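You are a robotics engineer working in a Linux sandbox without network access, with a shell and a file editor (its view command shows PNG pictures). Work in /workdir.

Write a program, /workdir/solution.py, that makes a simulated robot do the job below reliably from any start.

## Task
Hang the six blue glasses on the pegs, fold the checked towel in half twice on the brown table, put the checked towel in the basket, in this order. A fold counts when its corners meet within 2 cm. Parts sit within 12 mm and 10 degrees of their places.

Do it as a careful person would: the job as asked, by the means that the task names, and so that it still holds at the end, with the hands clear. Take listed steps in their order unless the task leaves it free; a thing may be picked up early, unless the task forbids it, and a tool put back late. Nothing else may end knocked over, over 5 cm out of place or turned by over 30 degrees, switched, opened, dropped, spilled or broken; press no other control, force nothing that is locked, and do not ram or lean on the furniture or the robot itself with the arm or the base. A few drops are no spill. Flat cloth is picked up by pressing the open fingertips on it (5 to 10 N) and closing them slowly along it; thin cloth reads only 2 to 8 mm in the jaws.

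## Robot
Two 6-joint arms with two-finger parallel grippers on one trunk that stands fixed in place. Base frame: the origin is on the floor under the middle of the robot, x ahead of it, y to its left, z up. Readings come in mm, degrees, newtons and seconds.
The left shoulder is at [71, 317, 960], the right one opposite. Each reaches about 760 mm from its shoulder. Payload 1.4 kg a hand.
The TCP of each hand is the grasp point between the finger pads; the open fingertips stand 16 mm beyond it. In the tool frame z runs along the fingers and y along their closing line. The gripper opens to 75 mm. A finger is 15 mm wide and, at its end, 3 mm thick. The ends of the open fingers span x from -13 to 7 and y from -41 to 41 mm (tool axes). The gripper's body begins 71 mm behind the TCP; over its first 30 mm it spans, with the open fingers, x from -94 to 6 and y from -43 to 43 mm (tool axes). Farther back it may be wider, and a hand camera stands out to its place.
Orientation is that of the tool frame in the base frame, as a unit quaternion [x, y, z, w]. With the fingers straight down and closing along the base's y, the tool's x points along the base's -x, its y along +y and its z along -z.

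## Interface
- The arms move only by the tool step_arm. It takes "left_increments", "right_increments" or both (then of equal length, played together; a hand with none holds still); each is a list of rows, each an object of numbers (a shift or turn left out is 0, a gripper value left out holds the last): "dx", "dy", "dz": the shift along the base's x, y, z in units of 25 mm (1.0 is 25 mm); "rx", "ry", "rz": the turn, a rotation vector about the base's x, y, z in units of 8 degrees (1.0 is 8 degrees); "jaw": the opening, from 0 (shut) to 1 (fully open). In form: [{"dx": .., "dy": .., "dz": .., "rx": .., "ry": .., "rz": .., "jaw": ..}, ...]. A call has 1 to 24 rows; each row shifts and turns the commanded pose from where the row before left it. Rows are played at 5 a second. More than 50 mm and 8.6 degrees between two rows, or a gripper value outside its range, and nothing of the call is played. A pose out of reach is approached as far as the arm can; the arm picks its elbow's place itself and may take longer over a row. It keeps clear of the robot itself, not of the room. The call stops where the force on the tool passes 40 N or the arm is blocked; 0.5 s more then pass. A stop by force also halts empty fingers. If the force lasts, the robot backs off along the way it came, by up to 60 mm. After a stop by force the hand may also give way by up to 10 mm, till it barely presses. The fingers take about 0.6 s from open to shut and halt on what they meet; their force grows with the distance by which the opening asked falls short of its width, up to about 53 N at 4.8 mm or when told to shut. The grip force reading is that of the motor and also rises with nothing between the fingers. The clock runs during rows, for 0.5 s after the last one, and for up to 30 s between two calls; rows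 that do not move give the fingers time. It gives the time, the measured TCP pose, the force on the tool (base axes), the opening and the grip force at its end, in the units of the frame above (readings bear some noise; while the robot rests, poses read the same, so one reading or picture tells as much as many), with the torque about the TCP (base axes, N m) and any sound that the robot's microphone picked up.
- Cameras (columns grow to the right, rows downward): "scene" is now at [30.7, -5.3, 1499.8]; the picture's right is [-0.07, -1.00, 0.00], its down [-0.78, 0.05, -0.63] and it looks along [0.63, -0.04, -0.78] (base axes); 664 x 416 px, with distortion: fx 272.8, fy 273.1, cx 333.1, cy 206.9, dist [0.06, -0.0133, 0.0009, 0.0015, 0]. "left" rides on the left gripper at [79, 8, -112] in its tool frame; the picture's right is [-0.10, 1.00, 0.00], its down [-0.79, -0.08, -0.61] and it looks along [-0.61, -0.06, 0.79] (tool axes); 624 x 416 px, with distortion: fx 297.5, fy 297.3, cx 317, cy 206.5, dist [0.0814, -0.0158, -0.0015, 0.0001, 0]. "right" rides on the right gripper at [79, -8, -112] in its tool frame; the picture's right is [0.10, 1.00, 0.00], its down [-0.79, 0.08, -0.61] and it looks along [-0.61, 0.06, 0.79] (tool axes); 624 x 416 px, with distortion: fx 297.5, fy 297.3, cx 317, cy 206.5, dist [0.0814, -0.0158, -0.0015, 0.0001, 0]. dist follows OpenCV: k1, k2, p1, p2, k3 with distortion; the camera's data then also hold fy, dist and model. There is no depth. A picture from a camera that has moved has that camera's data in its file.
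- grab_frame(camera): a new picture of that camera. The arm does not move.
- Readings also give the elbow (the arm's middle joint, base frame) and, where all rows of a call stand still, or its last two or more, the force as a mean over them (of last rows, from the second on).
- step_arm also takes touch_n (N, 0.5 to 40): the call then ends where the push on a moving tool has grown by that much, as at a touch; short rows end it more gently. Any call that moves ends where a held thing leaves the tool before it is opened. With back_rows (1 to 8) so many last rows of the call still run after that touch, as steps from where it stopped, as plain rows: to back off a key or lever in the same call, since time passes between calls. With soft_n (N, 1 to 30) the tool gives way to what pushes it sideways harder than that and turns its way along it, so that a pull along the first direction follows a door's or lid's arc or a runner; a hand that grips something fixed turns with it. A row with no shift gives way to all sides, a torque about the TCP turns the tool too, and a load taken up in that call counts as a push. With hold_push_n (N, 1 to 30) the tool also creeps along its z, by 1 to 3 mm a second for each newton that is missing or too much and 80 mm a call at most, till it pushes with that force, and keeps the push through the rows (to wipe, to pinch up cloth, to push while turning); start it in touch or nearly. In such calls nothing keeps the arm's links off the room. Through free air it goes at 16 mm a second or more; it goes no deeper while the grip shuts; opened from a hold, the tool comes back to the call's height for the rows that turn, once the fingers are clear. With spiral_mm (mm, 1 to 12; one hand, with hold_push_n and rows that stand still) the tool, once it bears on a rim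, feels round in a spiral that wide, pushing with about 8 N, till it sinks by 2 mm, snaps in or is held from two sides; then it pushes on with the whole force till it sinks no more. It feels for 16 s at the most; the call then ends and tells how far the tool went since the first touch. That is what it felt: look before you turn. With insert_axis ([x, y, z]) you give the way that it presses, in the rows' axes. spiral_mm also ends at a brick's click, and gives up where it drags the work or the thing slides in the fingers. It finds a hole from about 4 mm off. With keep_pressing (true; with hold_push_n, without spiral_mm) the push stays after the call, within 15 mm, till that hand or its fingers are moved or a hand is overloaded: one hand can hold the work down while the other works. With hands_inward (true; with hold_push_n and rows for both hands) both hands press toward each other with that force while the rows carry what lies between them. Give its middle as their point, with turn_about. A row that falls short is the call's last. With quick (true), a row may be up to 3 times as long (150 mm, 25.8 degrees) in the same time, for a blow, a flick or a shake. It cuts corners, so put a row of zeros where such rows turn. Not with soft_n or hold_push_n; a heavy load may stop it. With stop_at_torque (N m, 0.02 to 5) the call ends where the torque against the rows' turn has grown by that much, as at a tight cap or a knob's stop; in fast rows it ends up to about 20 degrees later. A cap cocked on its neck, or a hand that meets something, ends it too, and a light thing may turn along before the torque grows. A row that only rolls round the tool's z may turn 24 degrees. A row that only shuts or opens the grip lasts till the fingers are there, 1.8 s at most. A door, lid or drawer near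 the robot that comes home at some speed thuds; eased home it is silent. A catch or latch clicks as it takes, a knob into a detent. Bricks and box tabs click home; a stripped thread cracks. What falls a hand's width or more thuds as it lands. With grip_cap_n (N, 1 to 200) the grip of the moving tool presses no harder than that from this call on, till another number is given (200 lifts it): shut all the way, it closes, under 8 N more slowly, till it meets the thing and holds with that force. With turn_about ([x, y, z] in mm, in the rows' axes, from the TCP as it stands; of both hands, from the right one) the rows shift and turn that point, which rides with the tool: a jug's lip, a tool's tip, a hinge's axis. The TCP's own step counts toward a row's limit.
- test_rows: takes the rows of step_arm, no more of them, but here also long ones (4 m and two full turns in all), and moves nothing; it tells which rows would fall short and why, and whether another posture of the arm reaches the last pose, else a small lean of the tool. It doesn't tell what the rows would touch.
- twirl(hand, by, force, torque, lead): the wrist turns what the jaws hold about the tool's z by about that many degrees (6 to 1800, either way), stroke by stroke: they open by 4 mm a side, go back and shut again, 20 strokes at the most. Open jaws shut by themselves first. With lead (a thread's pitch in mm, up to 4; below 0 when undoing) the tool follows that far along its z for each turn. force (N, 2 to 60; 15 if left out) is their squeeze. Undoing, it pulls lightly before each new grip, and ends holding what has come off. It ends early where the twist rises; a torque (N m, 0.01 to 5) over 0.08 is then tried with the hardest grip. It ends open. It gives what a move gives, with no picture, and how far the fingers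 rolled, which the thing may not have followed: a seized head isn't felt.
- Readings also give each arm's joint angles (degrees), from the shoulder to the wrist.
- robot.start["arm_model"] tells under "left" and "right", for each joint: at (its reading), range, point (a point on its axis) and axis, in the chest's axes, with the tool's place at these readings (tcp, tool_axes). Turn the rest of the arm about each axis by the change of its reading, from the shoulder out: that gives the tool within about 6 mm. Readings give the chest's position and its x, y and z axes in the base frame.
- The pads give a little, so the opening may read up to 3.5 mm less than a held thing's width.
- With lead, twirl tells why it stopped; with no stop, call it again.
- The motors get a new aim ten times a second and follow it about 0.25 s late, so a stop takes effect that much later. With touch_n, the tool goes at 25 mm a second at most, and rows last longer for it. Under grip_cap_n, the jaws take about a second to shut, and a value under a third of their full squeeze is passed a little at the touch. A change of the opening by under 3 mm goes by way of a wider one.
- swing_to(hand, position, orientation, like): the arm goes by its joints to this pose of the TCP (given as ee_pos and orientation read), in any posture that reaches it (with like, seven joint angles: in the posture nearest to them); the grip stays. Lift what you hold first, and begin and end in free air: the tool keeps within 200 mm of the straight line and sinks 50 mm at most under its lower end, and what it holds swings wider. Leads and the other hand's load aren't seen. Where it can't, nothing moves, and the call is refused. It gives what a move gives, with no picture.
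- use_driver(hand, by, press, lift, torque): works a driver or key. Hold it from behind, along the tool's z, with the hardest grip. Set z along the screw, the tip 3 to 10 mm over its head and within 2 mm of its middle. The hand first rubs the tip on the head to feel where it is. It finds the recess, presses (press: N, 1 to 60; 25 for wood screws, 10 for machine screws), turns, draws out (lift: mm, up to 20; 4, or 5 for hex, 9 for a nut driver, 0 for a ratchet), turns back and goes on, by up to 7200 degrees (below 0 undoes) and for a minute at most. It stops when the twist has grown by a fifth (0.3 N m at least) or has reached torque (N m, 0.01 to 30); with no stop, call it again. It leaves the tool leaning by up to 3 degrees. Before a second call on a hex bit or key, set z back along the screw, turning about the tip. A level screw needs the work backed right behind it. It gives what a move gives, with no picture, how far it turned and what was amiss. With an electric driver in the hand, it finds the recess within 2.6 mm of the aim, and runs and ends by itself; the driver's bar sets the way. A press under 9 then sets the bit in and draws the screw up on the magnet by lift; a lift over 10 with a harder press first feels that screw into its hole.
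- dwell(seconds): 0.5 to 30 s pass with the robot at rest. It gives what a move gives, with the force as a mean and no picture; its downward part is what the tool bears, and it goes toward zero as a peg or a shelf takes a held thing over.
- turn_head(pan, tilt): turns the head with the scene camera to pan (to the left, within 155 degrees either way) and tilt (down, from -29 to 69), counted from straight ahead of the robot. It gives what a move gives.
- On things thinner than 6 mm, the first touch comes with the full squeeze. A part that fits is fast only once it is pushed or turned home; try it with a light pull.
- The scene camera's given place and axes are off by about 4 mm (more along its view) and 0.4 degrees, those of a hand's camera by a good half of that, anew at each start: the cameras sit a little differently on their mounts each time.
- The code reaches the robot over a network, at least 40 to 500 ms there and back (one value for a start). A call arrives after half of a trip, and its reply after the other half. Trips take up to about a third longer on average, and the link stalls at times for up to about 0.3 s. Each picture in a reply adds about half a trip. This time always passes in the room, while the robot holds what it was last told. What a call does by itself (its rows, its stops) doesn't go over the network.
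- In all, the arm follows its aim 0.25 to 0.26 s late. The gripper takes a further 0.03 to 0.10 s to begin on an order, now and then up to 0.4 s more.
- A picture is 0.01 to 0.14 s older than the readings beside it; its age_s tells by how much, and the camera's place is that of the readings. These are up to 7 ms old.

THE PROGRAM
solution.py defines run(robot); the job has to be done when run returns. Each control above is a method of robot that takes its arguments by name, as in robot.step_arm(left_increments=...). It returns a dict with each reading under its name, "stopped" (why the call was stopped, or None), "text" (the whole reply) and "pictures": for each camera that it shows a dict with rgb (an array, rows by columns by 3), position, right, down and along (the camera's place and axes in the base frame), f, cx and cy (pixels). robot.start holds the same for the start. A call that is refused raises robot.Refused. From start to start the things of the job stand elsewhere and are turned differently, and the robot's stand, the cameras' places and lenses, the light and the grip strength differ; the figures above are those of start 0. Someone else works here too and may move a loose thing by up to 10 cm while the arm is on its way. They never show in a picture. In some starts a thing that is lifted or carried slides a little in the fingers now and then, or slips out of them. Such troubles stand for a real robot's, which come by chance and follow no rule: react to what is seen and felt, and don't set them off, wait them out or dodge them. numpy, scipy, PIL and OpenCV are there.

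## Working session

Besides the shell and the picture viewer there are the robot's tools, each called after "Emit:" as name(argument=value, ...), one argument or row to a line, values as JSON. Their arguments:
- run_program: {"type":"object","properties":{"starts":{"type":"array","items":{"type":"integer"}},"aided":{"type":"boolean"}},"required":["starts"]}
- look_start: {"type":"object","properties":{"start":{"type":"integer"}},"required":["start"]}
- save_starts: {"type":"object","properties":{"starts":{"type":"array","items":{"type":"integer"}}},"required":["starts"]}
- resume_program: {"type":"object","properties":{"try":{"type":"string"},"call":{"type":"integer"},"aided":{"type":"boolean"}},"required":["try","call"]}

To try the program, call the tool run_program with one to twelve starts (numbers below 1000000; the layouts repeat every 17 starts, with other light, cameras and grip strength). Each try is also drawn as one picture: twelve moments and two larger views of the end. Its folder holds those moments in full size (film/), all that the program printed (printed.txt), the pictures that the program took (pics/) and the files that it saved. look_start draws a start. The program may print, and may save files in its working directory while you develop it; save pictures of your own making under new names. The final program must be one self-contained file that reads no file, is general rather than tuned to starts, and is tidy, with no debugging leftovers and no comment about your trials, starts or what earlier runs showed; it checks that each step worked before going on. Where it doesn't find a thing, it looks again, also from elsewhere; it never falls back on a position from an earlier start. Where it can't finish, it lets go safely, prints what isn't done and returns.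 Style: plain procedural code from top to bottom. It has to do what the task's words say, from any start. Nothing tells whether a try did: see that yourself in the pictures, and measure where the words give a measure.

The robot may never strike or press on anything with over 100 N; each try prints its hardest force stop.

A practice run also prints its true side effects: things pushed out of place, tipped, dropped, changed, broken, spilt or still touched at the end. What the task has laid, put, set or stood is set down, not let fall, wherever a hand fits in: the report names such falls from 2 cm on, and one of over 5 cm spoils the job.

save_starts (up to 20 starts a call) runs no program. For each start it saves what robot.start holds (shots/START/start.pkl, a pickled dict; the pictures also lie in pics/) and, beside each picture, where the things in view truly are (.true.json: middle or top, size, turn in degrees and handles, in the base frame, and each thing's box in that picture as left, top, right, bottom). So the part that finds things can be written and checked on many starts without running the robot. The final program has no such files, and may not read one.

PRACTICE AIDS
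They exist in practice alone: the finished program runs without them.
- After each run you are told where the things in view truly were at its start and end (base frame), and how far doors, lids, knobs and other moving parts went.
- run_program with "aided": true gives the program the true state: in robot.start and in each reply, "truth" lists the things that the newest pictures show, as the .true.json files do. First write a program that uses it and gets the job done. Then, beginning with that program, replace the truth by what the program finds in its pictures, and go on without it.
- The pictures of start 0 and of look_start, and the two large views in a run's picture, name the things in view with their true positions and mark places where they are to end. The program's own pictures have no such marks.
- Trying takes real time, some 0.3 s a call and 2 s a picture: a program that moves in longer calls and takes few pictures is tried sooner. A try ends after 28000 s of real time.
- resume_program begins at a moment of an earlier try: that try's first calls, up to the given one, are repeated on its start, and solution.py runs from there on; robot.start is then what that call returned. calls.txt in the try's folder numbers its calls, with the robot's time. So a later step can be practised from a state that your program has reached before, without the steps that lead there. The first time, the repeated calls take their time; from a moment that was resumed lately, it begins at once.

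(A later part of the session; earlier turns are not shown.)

```bash
cd /workdir/dev; cat parts/p1_arm.py parts/p2_cam.py
```

```text
"""Hang six glasses on their pegs, spread and fold the towel twice, lay it in the basket.

Lengths are in mm and angles in degrees, in the robot's base frame.
A pose is a pair (place of the fingertips, rotation matrix of the tool).
"""
import itertools
from types import SimpleNamespace

import cv2
import numpy as np
from scipy import ndimage as ndi
from scipy.optimize import minimize
from scipy.spatial.transform import Rotation

HANDS = ("left", "right")
SIDES = {"left": 1, "right": -1}
TABLE = 750.0
UP = np.array([0.0, 0.0, 1.0])
TIP = np.array([5.0, 0.0, 16.0])                            # fingertips in the tool frame
CAMERA = np.array([80.0, 0.0, -135.0])                      # a hand's camera, from the fingertips
TRUNK = (192.0, 892.0)                                      # x and z within which a camera meets the trunk
FULL_JAW = 75.0
POSTURE = np.array([0.0, 30.0, 88.0, 38.0, 90.0, 0.0])      # usual joint angles at work
ELBOW_BEND = 31.0                                           # a straighter arm reads false forces
FRICTION = np.array([0.22, 1.0, 1.0, 0.98, 0.76, 0.85])     # how far each joint trails its aim
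DROOP = np.array([0.0, -0.1, 0.2, 0.15, 0.1, 0.05])         # where it rests without friction
STIFFNESS = np.array([80.0, 80.0, 80.0, 10.0, 10.0, 10.0])  # N m per radian

bot = SimpleNamespace()


class Trouble(Exception):
    """A step cannot be finished."""


class Miss(Exception):
    """One attempt at a step went wrong; another may work."""


# ---------------------------------------------------------------- geometry

def unit(v):
    return np.asarray(v, float) / (np.linalg.norm(v) + 1e-12)


def dist(a, b):
    return float(np.linalg.norm(np.asarray(a, float) - b))


def at(xy, z):
    return np.array([xy[0], xy[1], z], float)


def heading(v):
    return float(np.degrees(np.arctan2(v[1], v[0])))


def toward(angle):
    return np.array([np.cos(np.radians(angle)), np.sin(np.radians(angle))])


def wrap(angle, period=360.0):
    return (angle + period / 2) % period - period / 2


def turn(vector):
    """Rotation matrix of a rotation vector given in degrees."""
    return cv2.Rodrigues(np.radians(np.asarray(vector, float)))[0]


def turn_between(a, b):
    """Rotation vector, in degrees, that takes the axes a to the axes b."""
    return np.degrees(Rotation.from_matrix(b @ a.T).as_rotvec())


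def tool(azimuth, tilt, roll=0.0):
    """Fingers that lean from straight down by tilt, toward azimuth."""
    return turn([0, 0, azimuth]) @ turn([0, 180 - tilt, 0]) @ turn([0, 0, roll])


# ---------------------------------------------------------------- kinematics

def read_arm_model(start, hand):
    model = start["arm_model"][hand]
    chest, axes = np.array(start["chest position"]), np.array(start["chest axes"]).T
    used = [i for i, (low, high) in enumerate(model["range"]) if high > low]
    tool_axes = Rotation.from_matrix(axes @ np.array(model["tool_axes"]).T).as_matrix()
    return SimpleNamespace(
        used=used, zero=np.array(model["at"])[used], range=np.array(model["range"])[used].T,
        points=np.array(model["point"])[used] @ axes.T + chest,
        axes=np.array([unit(axes @ model["axis"][i]) for i in used]),
        tip=axes @ model["tcp"] + chest + tool_axes @ TIP, tool=tool_axes,
        side=np.zeros(6),       # which way each joint last turned, from -1 to 1
        errors=np.zeros(24))    # offset, gain and play of the joints, error of the camera's mount


def chain(hand, q):
    """Pose at the joint angles q, and a point and the axis of each joint."""
    arm = bot.arm[hand]
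    R, shift, points, axes = np.eye(3), np.zeros(3), [], []
    for point, axis, angle in zip(arm.points, arm.axes, q - arm.zero):
        points.append(R @ point + shift)
        axes.append(R @ axis)
        step = turn(axis * angle)
        shift, R = shift + R @ (point - step @ point), R @ step
    return R @ arm.tip + shift, R @ arm.tool, np.array(points), np.array(axes)


def forward(hand, q):
    """Pose at the joint angles q, and the joints' Jacobian (per radian)."""
    tip, R, points, axes = chain(hand, q)
    return tip, R, np.c_[np.cross(axes, tip - points), axes].T


def arm_balls(hand, q):
    """Centres and radii of balls that cover an arm, its gripper's body and its camera."""
    tip, R, points, _ = chain(hand, q)
    spine = [*points[1:5], tip - 135 * R[:, 2]]
    balls = [(a + (b - a) * s, 52) for a, b in zip(spine, spine[1:]) for s in np.linspace(0, 1, 6)]
    balls += [(tip + R @ offset, radius) for offset, radius in (
        ((-40, 25, -105), 42), ((-40, -25, -105), 42), ((-5, 0, -50), 28),
        ((40, 0, -150), 22), (CAMERA, 26))]
    return np.array([np.r_[centre, radius] for centre, radius in balls])


def true_joints(q, side, errors):
    """The angles at which the joints truly stand when they read q."""
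    return q + errors[:6] + errors[6:12] * (q - POSTURE) / 50 - errors[12:18] * side


def read_joints(angles, side, errors):
    """What the joints read when they truly stand at these angles."""
    return POSTURE + (angles - true_joints(POSTURE, side, errors)) / (1 + errors[6:12] / 50)


def bearing(hand, p):
    return heading(np.asarray(p)[:2] - bot.arm[hand].points[0, :2])


def inverse(hand, pose, q=None, margin=3.0):
    """True joint angles for a pose, and by how much they fall short of it."""
    arm = bot.arm[hand]
    if q is None:
        q = np.r_[bearing(hand, pose[0]) * arm.axes[0, 2], POSTURE[1:]]
    low, high = true_joints(arm.range + [[margin], [-margin]], 0, arm.errors)
    low[2] = ELBOW_BEND + 1.5 * margin
    weight = np.array([1, 1, 1, 150, 150, 150.0])
    for _ in range(40):
        p, R, J = forward(hand, q)
        miss = weight * np.r_[pose[0] - p, np.radians(turn_between(R, pose[1]))]
        if np.linalg.norm(miss) < 0.1:
            break
        J = J * weight[:, None]
        step = np.degrees(np.linalg.solve(J.T @ J + 50 * np.eye(6), J.T @ miss))
        stuck = ((q <= low) & (step < 0)) | ((q >= high) & (step > 0))
        if stuck.any():
            J[:, stuck] = 0
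            step = np.degrees(np.linalg.solve(J.T @ J + 50 * np.eye(6), J.T @ miss))
        if np.abs(step).max() < 0.005:
            break
        q = np.clip(q + step * min(1.0, 20 / np.abs(step).max()), low, high)
    return q, float(np.linalg.norm(miss))


def reaches(hand, pose, margin=6.0):
    camera = pose[0] + pose[1] @ CAMERA
    if dist(camera[:2], bot.arm[hand].points[0, :2]) < 104 or (camera[0] < TRUNK[0] and camera[2] < TRUNK[1]):
        return False
    return inverse(hand, pose, margin=margin)[1] < 1


def leaned(hand, p, R):
    """The pose at p with the axes R, leaned outward or inward no more than the arm needs."""
    across = np.cross(at(toward(bearing(hand, p)), 0), UP)
    poses = [(np.asarray(p, float), turn(across * lean) @ R) for lean in
             [*range(0, 80, 5), -8, -16, -24, -32]]
    return next((pose for pose in poses if reaches(hand, pose)), poses[9])


def clearance(poses):
    """The gap between the two arms at these poses."""
    a, b = (arm_balls(hand, inverse(hand, poses[hand])[0]) for hand in HANDS)
    return (np.linalg.norm(a[:, None, :3] - b[:, :3], axis=2) - a[:, 3:] - b[:, 3]).min()


def joints(hand):
    return np.array(bot.now[hand + "_joint angles"], float)[bot.arm[hand].used]


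def angles(hand):
    return true_joints(joints(hand), bot.arm[hand].side, bot.arm[hand].errors)


def where(hand):
    """The true pose of a hand."""
    return forward(hand, angles(hand))[:2]


def width(hand):
    return bot.now[hand + "_width"]


# ---------------------------------------------------------------- motion

def connect(robot):
    bot.robot, bot.now = robot, robot.start
    bot.arm = {hand: read_arm_model(robot.start, hand) for hand in HANDS}
    bot.head_error = np.zeros(6)
    bot.balance = {}
    for hand in HANDS:
        restart_aim(hand, joints(hand), False)


def restart_aim(hand, sent, unsure):
    """Take the place where a hand stands as its aim; sent is what its motors were last told."""
    arm = bot.arm[hand]
    arm.sent, arm.unsure, arm.goal = sent, unsure, angles(hand)
    arm.aim, arm.push = where(hand), np.zeros(3)


def send(targets, jaws=None, **options):
    """Play joint targets, one a row, as the shifts and turns that step_arm takes."""
    count = max(len(qs) for qs in targets.values())
    for first in range(0, count, 24):
        rows = {}
        for hand, qs in targets.items():
            arm = bot.arm[hand]
            poses = [forward(hand, q)[:2] for q in [arm.sent] + qs[first:first + 24]]
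            arm.sent = qs[first:first + 24][-1]
            rows[hand + "_increments"] = []
            for i, ((p0, R0), (p1, R1)) in enumerate(zip(poses, poses[1:])):
                change = np.r_[(p1 - R1 @ TIP - p0 + R0 @ TIP) / 25, turn_between(R0, R1) / 8]
                row = dict(zip(("dx", "dy", "dz", "rx", "ry", "rz"), change.tolist()))
                if jaws and hand in jaws:
                    row["jaw"] = float(np.broadcast_to(jaws[hand], count)[first + i]) / FULL_JAW
                rows[hand + "_increments"].append(row)
        bot.now = bot.robot.step_arm(**rows, **options)
        dbg_call(targets)  #DBG
        if bot.now["stopped"] or "out of reach" in bot.now["text"]:
            for hand in targets:
                restart_aim(hand, joints(hand), True)
            raise Miss(bot.now["stopped"] or "an arm fell short of its pose")


def spring(hand, q, force):
    """How far the aim of the soft joints must lie beyond q to press with this force."""
    return np.degrees(forward(hand, q)[2][:3].T @ force / 1000 / STIFFNESS)


def fit_rows(targets, jaws):
    """Put rows between those that shift or turn more than a row may."""
    count = len(next(iter(targets.values())))
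    parts = np.ones(count, int)
    for hand, qs in targets.items():
        poses = [forward(hand, q)[:2] for q in [bot.arm[hand].sent] + qs]
        for i, ((p0, R0), (p1, R1)) in enumerate(zip(poses, poses[1:])):
            size = max(dist(p0, p1) / 45, np.linalg.norm(turn_between(R0, R1)) / 8.2)
            parts[i] = max(parts[i], int(size) + 1)
    for hand, qs in targets.items():
        before = [bot.arm[hand].sent] + qs
        targets[hand] = [a + (b - a) * (k + 1) / n
                         for a, b, n in zip(before, qs, parts) for k in range(n)]
    return targets, {hand: np.repeat(np.broadcast_to(jaw, count), parts)
                     for hand, jaw in (jaws or {}).items()}


def follow(paths, jaws=None, push=None, **options):
    """Lead the hands along lists of poses, with the joints' friction made up for."""
    targets = {}
    for hand, path in paths.items():
        arm = bot.arm[hand]
        force = np.zeros(3) if push is None else np.asarray(push[hand], float)
        targets[hand] = []
        for i, pose in enumerate(path):
            q, short = inverse(hand, pose, arm.goal)
            if short > 5: dbg("SHORT", hand, pose[0], short, q)  #DBG
            arm.side = np.clip(arm.side + (q - arm.goal) / 0.3, -1, 1)
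            share = min(1.0, (i + 1) / min(3, len(path)))
            sent = (read_joints(q, arm.side, arm.errors) + FRICTION * arm.side - DROOP
                    + spring(hand, q, arm.push + (force - arm.push) * share))
            targets[hand].append(np.clip(sent, arm.range[0] + 2.5, arm.range[1] - 2.5))
            arm.goal = q
        arm.aim, arm.push = path[-1], force
    send(*fit_rows(targets, jaws), **options)


def blend(a, b, share):
    return a[0] + (b[0] - a[0]) * share, turn(turn_between(a[1], b[1]) * share) @ a[1]


def travel(routes, step=35.0, jaws=None, rest=0, **options):
    """Move the hands together in straight legs through poses; step is the mm a row."""
    paths = {hand: [] for hand in routes}
    for leg in range(len(next(iter(routes.values())))):
        ends = {hand: (paths[hand][-1] if leg else bot.arm[hand].aim, route[leg])
                for hand, route in routes.items()}
        count = int(max(max(dist(a[0], b[0]) / step,
                            np.linalg.norm(turn_between(a[1], b[1])) / 6.5)
                        for a, b in ends.values())) + 1
        for hand, (a, b) in ends.items():
            paths[hand] += [blend(a, b, (i + 1) / count) for i in range(count)]
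    follow({hand: path + path[-1:] * rest for hand, path in paths.items()}, jaws, **options)


def go(hand, *route, jaw=None, **options):
    travel({hand: route}, jaws=None if jaw is None else {hand: jaw}, **options)


def raised(pose, by):
    return pose[0] + UP * by, pose[1]


def settle(hands, within=2.5, tries=2):
    """Nudge the joints that keep the hands off their aim."""
    for _ in range(tries):
        targets = {}
        for hand in hands:
            arm = bot.arm[hand]
            p, R, J = forward(hand, angles(hand))
            if dist(p, arm.aim[0]) < within and np.linalg.norm(turn_between(R, arm.aim[1])) < within:
                continue
            miss, held = arm.goal - angles(hand), arm.sent + DROOP - joints(hand)
            onward = miss * arm.side > 0.5 * np.abs(miss)
            effect = np.radians(np.abs(miss)) * np.maximum(np.linalg.norm(J[:3], axis=0), 80)
            off = effect > np.where(onward, 0.8, 1.4)
            arm.side = np.where(off, np.sign(miss), arm.side)
            lead = np.where(onward, held, 0.8 * FRICTION * arm.side)
            sent = read_joints(arm.goal, arm.side, arm.errors) + lead - DROOP
            targets[hand] = [np.where(off, sent, arm.sent)] * 3
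        if not targets:
            return
        send(*fit_rows(targets, None))


def set_jaws(jaws, rows=3):
    """Move the fingers evenly to these openings while the arms keep their aim and push."""
    steps = {hand: np.r_[np.clip(np.linspace(width(hand), jaw, rows + 1)[1:], 0, FULL_JAW), jaw]
             for hand, jaw in jaws.items()}
    # Rows that stand quite still would each wait for the fingers, so the wrist rolls a little.
    rolls = [np.r_[0, 0, 0, 0, 0, 0.3 * ((rows - row) % 2 if row < rows else 0)] for row in range(1, rows + 2)]
    send({hand: [bot.arm[hand].sent + roll for roll in rolls] for hand in jaws}, steps)


def lag(hand):
    """How far a hand stands from its aim."""
    return where(hand)[0] - bot.arm[hand].aim[0]

# ---------------------------------------------------------------- cameras

TABLE_HUE = np.array([0.41, -0.43])     # log(red / green), log(blue / green) of the lit table


def look(camera):
    """A new picture, with the joint readings it was taken at."""
    view = dict(bot.robot.grab_frame(camera=camera)["pictures"][camera], name=camera)
    view["read"] = (np.array(view["position"], float),
                    Rotation.from_matrix([view["right"], view["down"], view["along"]]).as_matrix())
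    view["joints"] = {hand: joints(hand) for hand in HANDS}
    view["sides"] = {hand: bot.arm[hand].side for hand in HANDS}
    view["widths"] = {hand: width(hand) for hand in HANDS}
    add_colours(view)
    return correct(view)


def add_colours(view):
    """Log colour ratios u and v, balanced so that the table has its known hue."""
    rgb = cv2.GaussianBlur(view["rgb"].astype(np.float32), (0, 0), 0.8)
    log = np.log(rgb + 8)
    hue = np.dstack([log[..., 0] - log[..., 1], log[..., 2] - log[..., 1]])
    bright = rgb[::3, ::3, 0] > 60
    samples, mode = hue[::3, ::3][bright], TABLE_HUE
    for radius in (0.25, 0.15, 0.08, 0.06):
        near = np.linalg.norm(samples - mode, axis=1) < radius
        if near.sum() > 100:
            mode = np.median(samples[near], axis=0)
    level = np.median(rgb[::3, ::3, 0][bright][near]) if near.sum() > 100 else 140.0
    if near.sum() > 2500 or view["name"] not in bot.balance:
        bot.balance[view["name"]] = mode, level
    mode, level = bot.balance[view["name"]]
    hue += (TABLE_HUE - mode).astype(np.float32)
    view.update(u=hue[..., 0], v=hue[..., 1], light=rgb / level)


def corrected(view, errors):
    """Place and axes of a camera, given the errors of its arm and of its mount."""
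    place, axes = view["read"]
    place, axes = place + errors[-6:-3] @ axes, turn(errors[-3:]) @ axes
    if view["name"] in HANDS:
        hand = view["name"]
        q, side = view["joints"][hand], view["sides"][hand]
        (p0, R0, _), (p1, R1, _) = forward(hand, q), forward(hand, true_joints(q, side, errors))
        place, axes = p1 + R1 @ R0.T @ (place - p0), axes @ R0 @ R1.T
    return place, axes


def correct(view):
    arm = bot.arm.get(view["name"])
    view["place"], view["axes"] = corrected(view, arm.errors if arm else bot.head_error)
    return view


def project(view, points):
    """Pixels of points; those far outside the view get a pixel outside the picture."""
    X = (np.asarray(points, float) - view["place"]) @ view["axes"].T
    depth = np.maximum(X[..., 2], 1e-6)
    x, y = X[..., 0] / depth, X[..., 1] / depth
    outside = np.hypot(x, y) > 1.8
    x, y = np.where(outside, -1.8, x), np.where(outside, -1.8, y)
    k1, k2, p1, p2, k3 = view["dist"]
    r2 = np.minimum(x * x + y * y, 3.3)
    gain = 1 + r2 * (k1 + r2 * (k2 + r2 * k3))
    return np.stack([view["f"] * (x * gain + 2 * p1 * x * y + p2 * (r2 + 2 * x * x)) + view["cx"],
                     view["fy"] * (y * gain + 2 * p2 * x * y + p1 * (r2 + 2 * y * y)) + view["cy"]], -1)


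def sight_lines(view, pixels):
    """Directions of pixels in the camera's own axes, scaled to a depth of 1."""
    if not len(pixels):
        return np.zeros((0, 3))
    K = np.array([[view["f"], 0, view["cx"]], [0, view["fy"], view["cy"]], [0, 0, 1.0]])
    flat = cv2.undistortPoints(np.asarray(pixels, float).reshape(-1, 1, 2), K,
                               np.array(view["dist"], float))[:, 0]
    return np.c_[flat, np.ones(len(flat))]


def on_level(place, axes, lines, z):
    rays = lines @ axes
    return place + rays * ((z - place[2]) / np.minimum(rays[:, 2], -1e-3))[:, None]


def robot_mask(view):
    """The pixels that the robot itself may cover."""
    mask = np.zeros(view["u"].shape, np.uint8)
    for hand in HANDS:
        q = true_joints(view["joints"][hand], view["sides"][hand], bot.arm[hand].errors)
        tip, R, _ = forward(hand, q)
        half = view["widths"][hand] / 2
        parts = [[(x, side * (half + y), z) for xs, ys, z in (((-14, 4), (-2, 5), 2), ((-30, 8), (-2, 36), -78))
                  for x in xs for y in ys] for side in (-1, 1)]
        parts.append(list(itertools.product((-60, 8), (-62, 62), (-95, -72))))
        for part in parts:
            pixels = project(view, tip + np.array(part) @ R.T)
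            if pixels.min() > -150:
                cv2.fillConvexPoly(mask, cv2.convexHull(pixels.astype(np.int32)), 1)
        for ball in arm_balls(hand, q) if hand != view["name"] else []:
            reach, pixel = dist(ball[:3], view["place"]), project(view, ball[:3])
            depth = (ball[:3] - view["place"]) @ view["axes"][2]
            if depth > 0.5 * reach:
                cv2.circle(mask, pixel.astype(int).tolist(), int(view["f"] * ball[3] * reach / depth ** 2), 1, -1)
    return mask > 0


def plan_grid(centre, half, cell):
    """Points of a square map seen from above; its rows run along x and its columns along y."""
    steps = np.arange(-half, half + cell / 2, cell)
    return np.dstack(np.meshgrid(centre[0] + steps, centre[1] + steps, indexing="ij"))


def from_above(view, layer, grid, z=TABLE, outside=0.0):
    """A layer of a picture, resampled on a map at the height z."""
    pixels = project(view, np.dstack([grid, np.full(grid.shape[:2], z)])).astype(np.float32)
    return cv2.remap(layer.astype(np.float32), pixels[..., 0], pixels[..., 1], cv2.INTER_LINEAR,
                     borderValue=outside)


def disc(radius):
    return cv2.getStructuringElement(cv2.MORPH_ELLIPSE, (2 * int(radius) + 1,) * 2)


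def grown(mask, cells):
    return cv2.dilate(mask.astype(np.uint8), disc(cells)) > 0


def shrunk(mask, cells):
    return cv2.erode(mask.astype(np.uint8), disc(cells)) > 0


def biggest(mask, weight=None):
    labels, count = ndi.label(mask)
    sizes = ndi.sum(mask if weight is None else weight, labels, np.arange(1, count + 1))
    return labels == 1 + np.argmax(sizes) if count else mask


def map_point(grid, cell_index):
    return grid[0, 0] + np.asarray(cell_index, float) * (grid[1, 1] - grid[0, 0])


# ---------------------------------------------------------------- calibration

def table_spots(view):
    """Sight lines to the light spots of the table cloth."""
    grid = plan_grid((600, 50), 640, 2.0)
    plain = np.hypot(view["u"] - 0.39, 0.7 * (view["v"] + 0.44)) < 0.11
    plain = ndi.binary_erosion(ndi.binary_closing(plain, iterations=2), iterations=3)
    known = (from_above(view, plain, grid) > 0.99).astype(np.float32)
    shade = from_above(view, np.log(view["light"][..., :2].sum(2) + 0.05), grid) * known
    fine, coarse = (cv2.GaussianBlur(shade, (0, 0), s) / (cv2.GaussianBlur(known, (0, 0), s) + 1e-3)
                    for s in (2.2, 8))
    spots = (fine - coarse) * known
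    peaks = (spots == ndi.maximum_filter(spots, 13)) & (spots > 0.035)
    peaks &= ndi.distance_transform_edt(known) > 5
    found = []
    for i, j in np.argwhere(peaks[6:-6, 6:-6]):
        patch = np.maximum(spots[i:i + 13, j:j + 13] - 0.5 * spots[i + 6, j + 6], 0)
        point = at(map_point(grid, np.array(ndi.center_of_mass(patch)) + (i, j)), TABLE)
        if unit(view["place"] - point)[2] > 0.3:
            found.append(point)
    return sight_lines(view, project(view, found) if found else [])


def pair_spots(place, axes, lines, marks, within):
    """Pairs (spot of a hand's picture, spot of the scene picture) that lie in the same direction."""
    rays, wanted = lines @ axes, marks - place
    cosine = (rays / np.linalg.norm(rays, axis=1)[:, None]) @ (
        wanted / np.linalg.norm(wanted, axis=1)[:, None]).T
    angle = np.degrees(np.arccos(np.minimum(cosine.max(1), 1)))
    return np.flatnonzero(angle < within), cosine.argmax(1)[angle < within], angle


def first_offsets(hand, views, marks):
    """Joint offsets that give the twist of the tool at which most spots agree."""
    frames = [forward(hand, view["joints"][hand]) for view in views]

    def agreement(twist):
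        total = 0.0
        for view, (tip, R, _) in zip(views, frames):
            spin = turn(R @ twist)
            angle = pair_spots(tip + spin @ (view["read"][0] - tip), view["read"][1] @ spin.T,
                               view["spots"], marks, 0)[2]
            total += np.exp(-(angle / 1.8) ** 2).sum()
        return total - 0.01 * np.dot(twist, twist)

    twist = max(itertools.product(np.arange(-7.5, 8, 1.5), repeat=3), key=agreement)
    J = np.vstack([J / [[8], [8], [8], [0.02], [0.02], [0.02]] for _, _, J in frames])
    wanted = np.concatenate([np.r_[0, 0, 0, R @ twist / 0.02] for _, R, _ in frames])
    return np.linalg.lstsq(J, wanted, rcond=None)[0]


def slopes(function, x, step=0.02):
    """Value of a function and its Jacobian."""
    value = function(x)
    return value, np.array([(function(x + dx) - value) / step for dx in step * np.eye(len(x))]).T


def calibrate(scene, views, tolerance):
    """Find the errors of both arms and of the cameras from spots that two cameras both see."""
    for view in [scene] + views:
        if "spots" not in view:
            view["spots"] = table_spots(view)
    views = [view for view in views if len(view["spots"]) > 1]
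    marks = on_level(*scene["read"], scene["spots"], TABLE)
    spread = np.r_[1, 3, 3, 3, 2, 2, [0.8] * 6, 0.15, 0.1, 0.1, 0.3, 0.3, 0.3, [1.5] * 3, [0.2] * 3]
    usual = np.r_[np.zeros(12), 0.1, 0, 0, 0.2, 0.3, 0.1, np.zeros(6)]
    spread, usual = np.r_[spread, spread, 3, 3, 5, [0.35] * 3], np.r_[usual, usual, np.zeros(6)]
    x = usual.copy()
    for k, hand in enumerate(HANDS):
        own = [view for view in views if view["name"] == hand]
        if len(own) < 3 or len(marks) < 6:
            return False
        x[24 * k:24 * k + 6] = first_offsets(hand, own, marks)

    for within in (3.5, 3.0, 2.5, 2.0, 2.0, 1.6, 1.6):
        normal, pull = np.diag(spread ** -2.0), (usual - x) / spread ** 2
        left_over = {hand: [] for hand in HANDS}
        marks = on_level(*corrected(scene, x[48:]), scene["spots"], TABLE)
        for view in views:
            hand = view["name"]
            used = np.r_[24 * HANDS.index(hand) + np.arange(24), 48:54]
            own, other, _ = pair_spots(*corrected(view, x[used[:24]]), view["spots"], marks, within)

            def misses(errors):
                place, axes = corrected(view, errors[:24])
                X = (on_level(*corrected(scene, errors[24:]), scene["spots"][other], TABLE) - place) @ axes.T
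                q = view["joints"][hand]
                tip = forward(hand, true_joints(q, 0, errors))[0] - forward(hand, q)[0]
                return np.r_[(X - view["spots"][own] * X[:, 2:])[:, :2].ravel(), tip / 10]

            miss, J = slopes(misses, x[used])
            slack = J[:, :6] * 0.15
            weight = np.linalg.inv(np.diag(4 + miss ** 2) + slack @ slack.T)
            normal[np.ix_(used, used)] += J.T @ weight @ J
            pull[used] -= J.T @ weight @ miss
            left_over[hand] += list(np.abs(miss[:-3]))
        x += np.linalg.solve(normal, pull)
    dbg("calib", [(len(m) // 2, round(float(np.median(m)), 2)) for m in left_over.values()], sum(len(v["spots"]) for v in views), len(marks), "\n", x[:24], "\n", x[24:48], x[48:])  #DBG
    for k, hand in enumerate(HANDS):
        bot.arm[hand].errors = x[24 * k:24 * k + 24]
        bot.arm[hand].goal, bot.arm[hand].aim = angles(hand), where(hand)
    bot.head_error = x[48:]
    return all(len(miss) >= 36 and np.median(miss) < tolerance for miss in left_over.values())


def ready_pose(hand):
    """Where a hand waits, clear of the table and of the scene camera's view."""
    side = 1 if hand == "left" else -1
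    return np.array([250.0, 430.0 * side, 1000.0]), tool(30 * side, 25)


def swing_home(hand):
    """Go to the waiting place by the joints, which also makes the motors' aim known again."""
    arm = bot.arm[hand]
    q = read_joints(inverse(hand, ready_pose(hand))[0], 0, arm.errors)
    tip, R, _ = forward(hand, q)
    like = np.zeros(7)
    like[arm.used] = q
    try:
        bot.now = bot.robot.swing_to(hand=hand, position=(tip - R @ TIP).tolist(), like=like.tolist(),
                                     orientation=Rotation.from_matrix(R).as_quat().tolist())
    except bot.robot.Refused:
        dbg("swing refused")  #DBG
        return
    restart_aim(hand, q, bool(bot.now["stopped"]))
    dbg("swing"); dbg_call([hand])  #DBG


def park(hands=HANDS):
    """Rise, and take the hands back to their waiting places."""
    routes = {}
    for hand in hands:
        p, R = bot.arm[hand].aim
        if dist(p, ready_pose(hand)[0]) > 8 or bot.arm[hand].unsure:
            routes[hand] = [leaned(hand, at(p, max(p[2], 890)), R), ready_pose(hand)]
    try:
        if routes:
            travel(routes, step=44, rest=1)
    except Miss:
        pass
    for hand in 2 * list(hands):
        if bot.arm[hand].unsure:
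            swing_home(hand)


def survey():
    """Look at the table from many postures, and calibrate the arms and the cameras with it."""
    travel({hand: [ready_pose(hand)] for hand in HANDS}, step=44)
    bot.now = bot.robot.turn_head(pan=6, tilt=52)
    bot.first_scene, bot.views = look("scene"), []
    stops = [(400, 430, 950, 12, 0, 0), (450, 330, 910, 22, 12, 15), (390, 200, 950, 14, -12, -18),
             (470, 60, 920, 30, 10, 20), (380, -20, 905, 16, 25, -5), (420, 120, 905, 24, -10, 0),
             (500, 400, 930, 40, 0, -15), (400, 300, 905, 6, 14, 12)]
    for again in (0, 1):
        for x, y, z, tilt, yaw, roll in stops:
            places = {"left": np.array([x + 30 * again, y, z]),
                      "right": np.array([x + 30 * again, y - 370, z])}
            travel({hand: [(p, tool(bearing(hand, p) + yaw, tilt + 6 * again + 10 * (p[1] > 0 and hand == "right"), roll))]
                    for hand, p in places.items()}, step=44, rest=2)
            bot.views += [look(hand) for hand in HANDS]
        if calibrate(bot.first_scene, bot.views, 2.2 + again):
            return
    raise Trouble("the cameras do not agree on where the table is")
```

```bash
cd /workdir/dev; cat parts/p4_towel_see.py
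```

```text
# ---------------------------------------------------------------- seeing the towel and what stands round it

LONG, SHORT = 376.0, 280.0                                  # the open towel
CHECK = 35.5                                                # the period of its pattern
BASKET, TRAY = (140.0, 130.0, 50.0), (90.0, 130.0, 10.0)    # half length, half width, height


def rim(place, size, z):
    """Points round a box that stands at (x, y, turn), at the height z."""
    steps = np.linspace(-1, 1, 21)
    ring = [(a, b, 0) for a in steps for b in steps if max(abs(a), abs(b)) == 1]
    return at(place, z) + (np.array(ring) * size) @ turn([0, 0, place[2]]).T


def box(place, size):
    return np.vstack([rim(place, size, TABLE), rim(place, size, TABLE + size[2])])


def find_box(view, layer, size, around, half):
    """The place (x, y, turn) of the box that shows in a layer, and its share of agreement."""
    layer = (layer * ~robot_mask(view)).astype(np.float32)
    grid = plan_grid(around, half, 5.0)
    cover = cv2.blur(from_above(view, layer, grid, TABLE + size[2] / 2), (int(size[1] / 2.8), int(size[0] / 2.8)))
    xy = grid[np.unravel_index(cover.argmax(), cover.shape)]
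    fits = [fit(view, layer, lambda x: [box(x, size)], np.r_[xy, angle], (25, 25, 15)) for angle in (0, 30, -30)]
    return max(fits, key=lambda found: layer[paint(view, [box(found[0], size)]) > 0].sum())


def find_basket(view):
    u, v, light = view["u"], view["v"], view["light"][..., 1]
    straw = np.clip(np.minimum.reduce([0.28 - u, -0.24 - v, u - v - 0.34]) / 0.06, -1, 1)
    straw = np.where(light > 0.5, straw, np.minimum(straw, 0))
    straw[grown(shrunk(v > -0.15, 1), 2) & (straw < 0)] = -0.15
    place, share = find_box(view, straw, BASKET, (480, -300), 330)
    dbg("basket", place, share)  #DBG
    if share < 0.4:
        raise Miss("the basket is not to be seen")
    return place


def find_tray(view):
    u, v = view["u"], view["v"]
    white = np.clip(np.minimum(0.2 - u, 0.5 - (u - v)) / 0.08, -1, 1)
    white[grown((u > 0.2) & (u + v > 0.2), 4)] = -0.15
    white[paint(view, [solid(foot, GLASS) for foot in pegs(bot.stands[-1])]) > 0] = 0
    place, share = find_box(view, white, TRAY, bot.tray[:2], 190)
    dbg("tray", place, share)  #DBG
    return place if share > 0.5 else bot.tray


def find_edge(view):
    """The x of the table's near edge."""
    grid = plan_grid((500, 50), 450, 3.0)[:, 50:250]
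    known = from_above(view, robot_mask(view), grid, outside=1.0) < 0.01
    lit = (np.hypot(view["u"] - 0.4, view["v"] + 0.44) < 0.12) & (view["light"][..., 0] > 0.72)
    share = ((from_above(view, lit, grid) > 0.5) & known).sum(1) / np.maximum(known.sum(1), 40)
    return grid[np.argmax(ndi.minimum_filter1d(share, 15, origin=-7) > 0.2), 0, 0]


def choose_site(view):
    """The roomiest place for the open towel: the middle of its near hem, its heading and the gaps beside it."""
    bot.tray, bot.basket = find_tray(view), find_basket(view)
    beside = np.vstack([rim(bot.tray, TRAY, 0), stand_solids(bot.stands[-1])[0]]), rim(bot.basket, BASKET, 0)
    sites, near = [], max(bot.edge + 36, 308)
    for y, yaw in itertools.product(range(-150, 250, 4), range(-8, 9, 2)):
        hem, axes = np.array([near + LONG / 2 * abs(toward(yaw)[1]), y]), np.c_[toward(yaw), toward(yaw + 90)]
        gaps = [(np.abs((points[:, :2] - hem) @ axes - (SHORT / 2, 0)) - (SHORT / 2, LONG / 2)).max(axis=1).min()
                for points in beside]
        gap = min(gaps[0] - 6, gaps[1])
        sites.append((min(gap, 18) + min(gap, 50) / 5 - 1.2 * abs(yaw) - abs(y) / 20, hem, yaw, gaps))
    _, hem, yaw, gaps = max(sites, key=lambda site: site[0])
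    bot.site = SimpleNamespace(hem=hem, yaw=yaw, out=toward(yaw), left=toward(yaw + 90), gaps=gaps)
    dbg("site", bot.edge, hem, yaw, np.array(gaps))  #DBG


def on_site(out, left=0.0):
    return bot.site.hem + bot.site.out * out + bot.site.left * left


def towel_map(view, centre, half, cell, thick=0, z=TABLE + 2):
    """A towel this thick, seen from above: its mask, its pattern and the cells where it cannot be told."""
    grid = plan_grid(centre, half, cell)

    def mapped(layer, level=z, outside=0.0):
        return from_above(view, layer, grid, level, outside)

    def closed(mask, radius):
        return shrunk(grown(mask, radius / cell), radius / cell)

    u, v, light = view["u"], view["v"], view["light"][..., 1]
    other = (v - u > 0.25) & (v > 0.05)
    yellow = u - v - np.interp(light, (0.8, 1.05), (0.58, 0.36))
    cloth = np.where(other, -0.3, np.clip(np.maximum.reduce([(v + 0.22) * 2, -yellow, u - 0.6]), -0.3, 0.3))
    stand = stand_solids(bot.stands[-1]) + [solid(foot, GLASS) for foot in pegs(bot.stands[-1])]
    hidden, robot = grown(mapped(paint(view, stand)) > 0.5, 7 / cell) | (grid[..., 0] < bot.edge + 2), robot_mask(view)
    for level in {z, z + thick}:
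        hidden |= mapped(robot, level, 1.0) > 0.01
    cloth = (mapped(cloth) > 0) & (mapped(cloth, z + thick) > 0) & ~hidden
    red = (mapped((u > 0.24) & ((v > -0.19) | (u > 0.55)) & (u + v > 0.1)) > 0.5) & ~hidden
    pale = (mapped((u < 0.12) & (yellow < -0.06) & ~other) > 0.5) & ~hidden
    red &= ~grown(shrunk(red, 24 / cell), 32 / cell) & grown(pale, 16 / cell)
    pink = (mapped((u > 0.1) & (u + v > 0.1)) > 0.5) & cloth
    cloth &= ~grown(mapped(paint(view, [box(bot.tray, TRAY)])) > 0.5, 10 / cell) | closed(pink, 16)
    cloth = closed(cloth & grown(red, 48 / cell), 3)
    cloth = grown(shrunk(ndi.binary_fill_holes(cloth), 2 / cell), 2 / cell)
    return SimpleNamespace(grid=grid, cell=cell, mask=biggest(cloth, red), unknown=hidden,
                           dye=mapped(u - np.log(light + 0.05), z + thick))


def outline(towel):
    """The towel's outline in steps of 1 mm, and where it is truly seen."""
    contours = cv2.findContours(towel.mask.astype(np.uint8), cv2.RETR_EXTERNAL, cv2.CHAIN_APPROX_NONE)[0]
    if not contours or len(contours[0]) * towel.cell < 80:
        return np.zeros((0, 2)), np.zeros(0, bool)
    cells = contours[0][:, 0, ::-1]
    doubtful = grown(np.pad(towel.unknown[1:-1, 1:-1], 1, constant_values=True), 4 / towel.cell)
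    line = ndi.gaussian_filter1d(map_point(towel.grid, cells), 1.5 / towel.cell, axis=0, mode="wrap")
    along = np.r_[0, np.cumsum(np.linalg.norm(np.diff(line, axis=0), axis=1))]
    steps = np.arange(along[-1])
    return (np.array([np.interp(steps, along, column) for column in line.T]).T,
            np.interp(steps, along, doubtful[tuple(cells.T)]) == 0)


def fit_line(points):
    """A point and the direction of the line through points, and how far they stray from it."""
    middle = points.mean(0)
    _, spread, axes = np.linalg.svd(points - middle, full_matrices=False)
    return middle, axes[0] * np.sign(axes[0] @ (points[-1] - points[0])), spread[1] / len(points) ** 0.5


def tips(towel, span=40):
    """The pointed places of the towel's outline."""
    line, seen = outline(towel)
    if len(line) < 3 * span:
        return []
    before, after = np.roll(line, span // 2, 0) - line, np.roll(line, -span // 2, 0) - line
    turning = np.sign(cv2.contourArea(line.astype(np.float32), True))
    opening = (turning * (np.arctan2(*before.T[::-1]) - np.arctan2(*after.T[::-1]))) % (2 * np.pi)
    found = []
    for i in np.flatnonzero((opening == ndi.minimum_filter1d(opening, span, mode="wrap")) & (opening < 2.6)):
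        if not seen.take(range(i - span * 3 // 4, i + span * 3 // 4), mode="wrap").all():
            continue
        (a, da, stray_a), (b, db, stray_b) = (
            fit_line(line.take(i + way * np.arange(7, span), 0, mode="wrap")) for way in (-1, 1))
        angle = np.degrees(np.arccos(np.clip(da @ db, -1, 1)))
        tip = SimpleNamespace(at=line[i], inward=unit(unit(a - line[i]) + unit(b - line[i])), angle=angle,
                              edges=(da, db), stray=max(stray_a, stray_b), blunt=20.0)
        if 25 < angle < 150:
            meeting = a + da * np.linalg.solve(np.c_[da, -db], b - a)[0]
            tip.blunt = dist(meeting, line[i])
            if tip.blunt < 8:
                tip.at = meeting
        found.append(tip)
    return found


def on_map(towel, layer, points):
    return ndi.map_coordinates(layer, np.moveaxis((points - towel.grid[0, 0]) / towel.cell, -1, 0), order=1, mode="nearest")


def frame_of(towel):
    """The least rectangle round the towel, and the share of the open towel's area that it covers."""
    cells = np.argwhere(towel.mask).astype(np.float32)
    if len(cells) * towel.cell ** 2 < 3000:
        raise Miss("the towel is not to be seen")
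    corners = map_point(towel.grid, cv2.boxPoints(cv2.minAreaRect(cells)))
    short, long = sorted((corners[1] - corners[0], corners[2] - corners[1]), key=np.linalg.norm)
    frame = SimpleNamespace(middle=corners.mean(0), long=np.linalg.norm(long), short=np.linalg.norm(short),
                            along=unit(long) * (1 if long[1] > 0 else -1), corners=corners,
                            area=len(cells) * towel.cell ** 2 / (LONG * SHORT))
    frame.across = np.array([frame.along[1], -frame.along[0]])
    frame.filled = frame.area * LONG * SHORT / (frame.long * frame.short)
    return frame


def edge_line(towel, point, outward, half, within=40):
    """The straight piece of the outline near point that faces outward."""
    line, seen = outline(towel)
    along = np.array([outward[1], -outward[0]])
    course = np.abs((np.roll(line, 6, 0) - np.roll(line, -6, 0)) @ np.c_[along, outward])
    near = (np.abs((line - point) @ np.c_[along, outward]) < (half, within)).all(axis=1)
    points = line[near & seen & (course[:, 0] > course[:, 1])]
    if len(points) < 0.6 * half:
        raise Miss("an edge of the towel is not to be seen")
    return fit_line(points[np.argsort(points @ along)])


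def crossing(a, b):
    return a[0] + a[1] * np.linalg.solve(np.c_[a[1], -b[1]], b[0] - a[0])[0]


def end_near(towel, guess, depth):
    """An end of the towel: its near corner, and the ways from there along the near edge and out along the end."""
    near = edge_line(towel, guess.corner + guess.inward * 70, -guess.out, 55)
    hem = edge_line(towel, guess.corner + guess.out * depth / 2, -guess.inward, depth / 2 - 15)
    end = SimpleNamespace(corner=crossing(near, hem), inward=near[1] * np.sign(near[1] @ guess.inward),
                          out=hem[1] * np.sign(hem[1] @ guess.out), stray=max(near[2], hem[2]))
    end.ear = np.linalg.norm(outline(towel)[0] - end.corner, axis=1).min()
    end.clean = end.ear < 14 and abs(end.inward @ end.out) < 0.2 and end.stray < 3
    return end


def ends_of(towel, depth):
    """The left and the right end of a towel that lies square before the robot."""
    frame = frame_of(towel)
    along = max(frame.along, frame.across, -frame.across, key=lambda way: way[1])
    out = np.array([along[1], -along[0]])
    half = np.abs((frame.corners - frame.middle) @ np.c_[along, out]).max(axis=0)
    return {hand: end_near(towel, SimpleNamespace(
        corner=frame.middle + side * along * half[0] - out * half[1], inward=-side * along, out=out), depth)
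        for hand, side in SIDES.items()}


def stripe(towel, start, way, aside):
    """How far from start along way a red stripe lies, up to whole periods of the pattern."""
    steps = np.linspace(0, CHECK, 24, endpoint=False)
    dye = on_map(towel, towel.dye, start + (steps + 14)[:, None, None] * way + (steps + 24)[:, None] * aside)
    return 14 + np.angle(dye.mean(1) @ np.exp(2j * np.pi * steps / CHECK)) * CHECK / (2 * np.pi)
```

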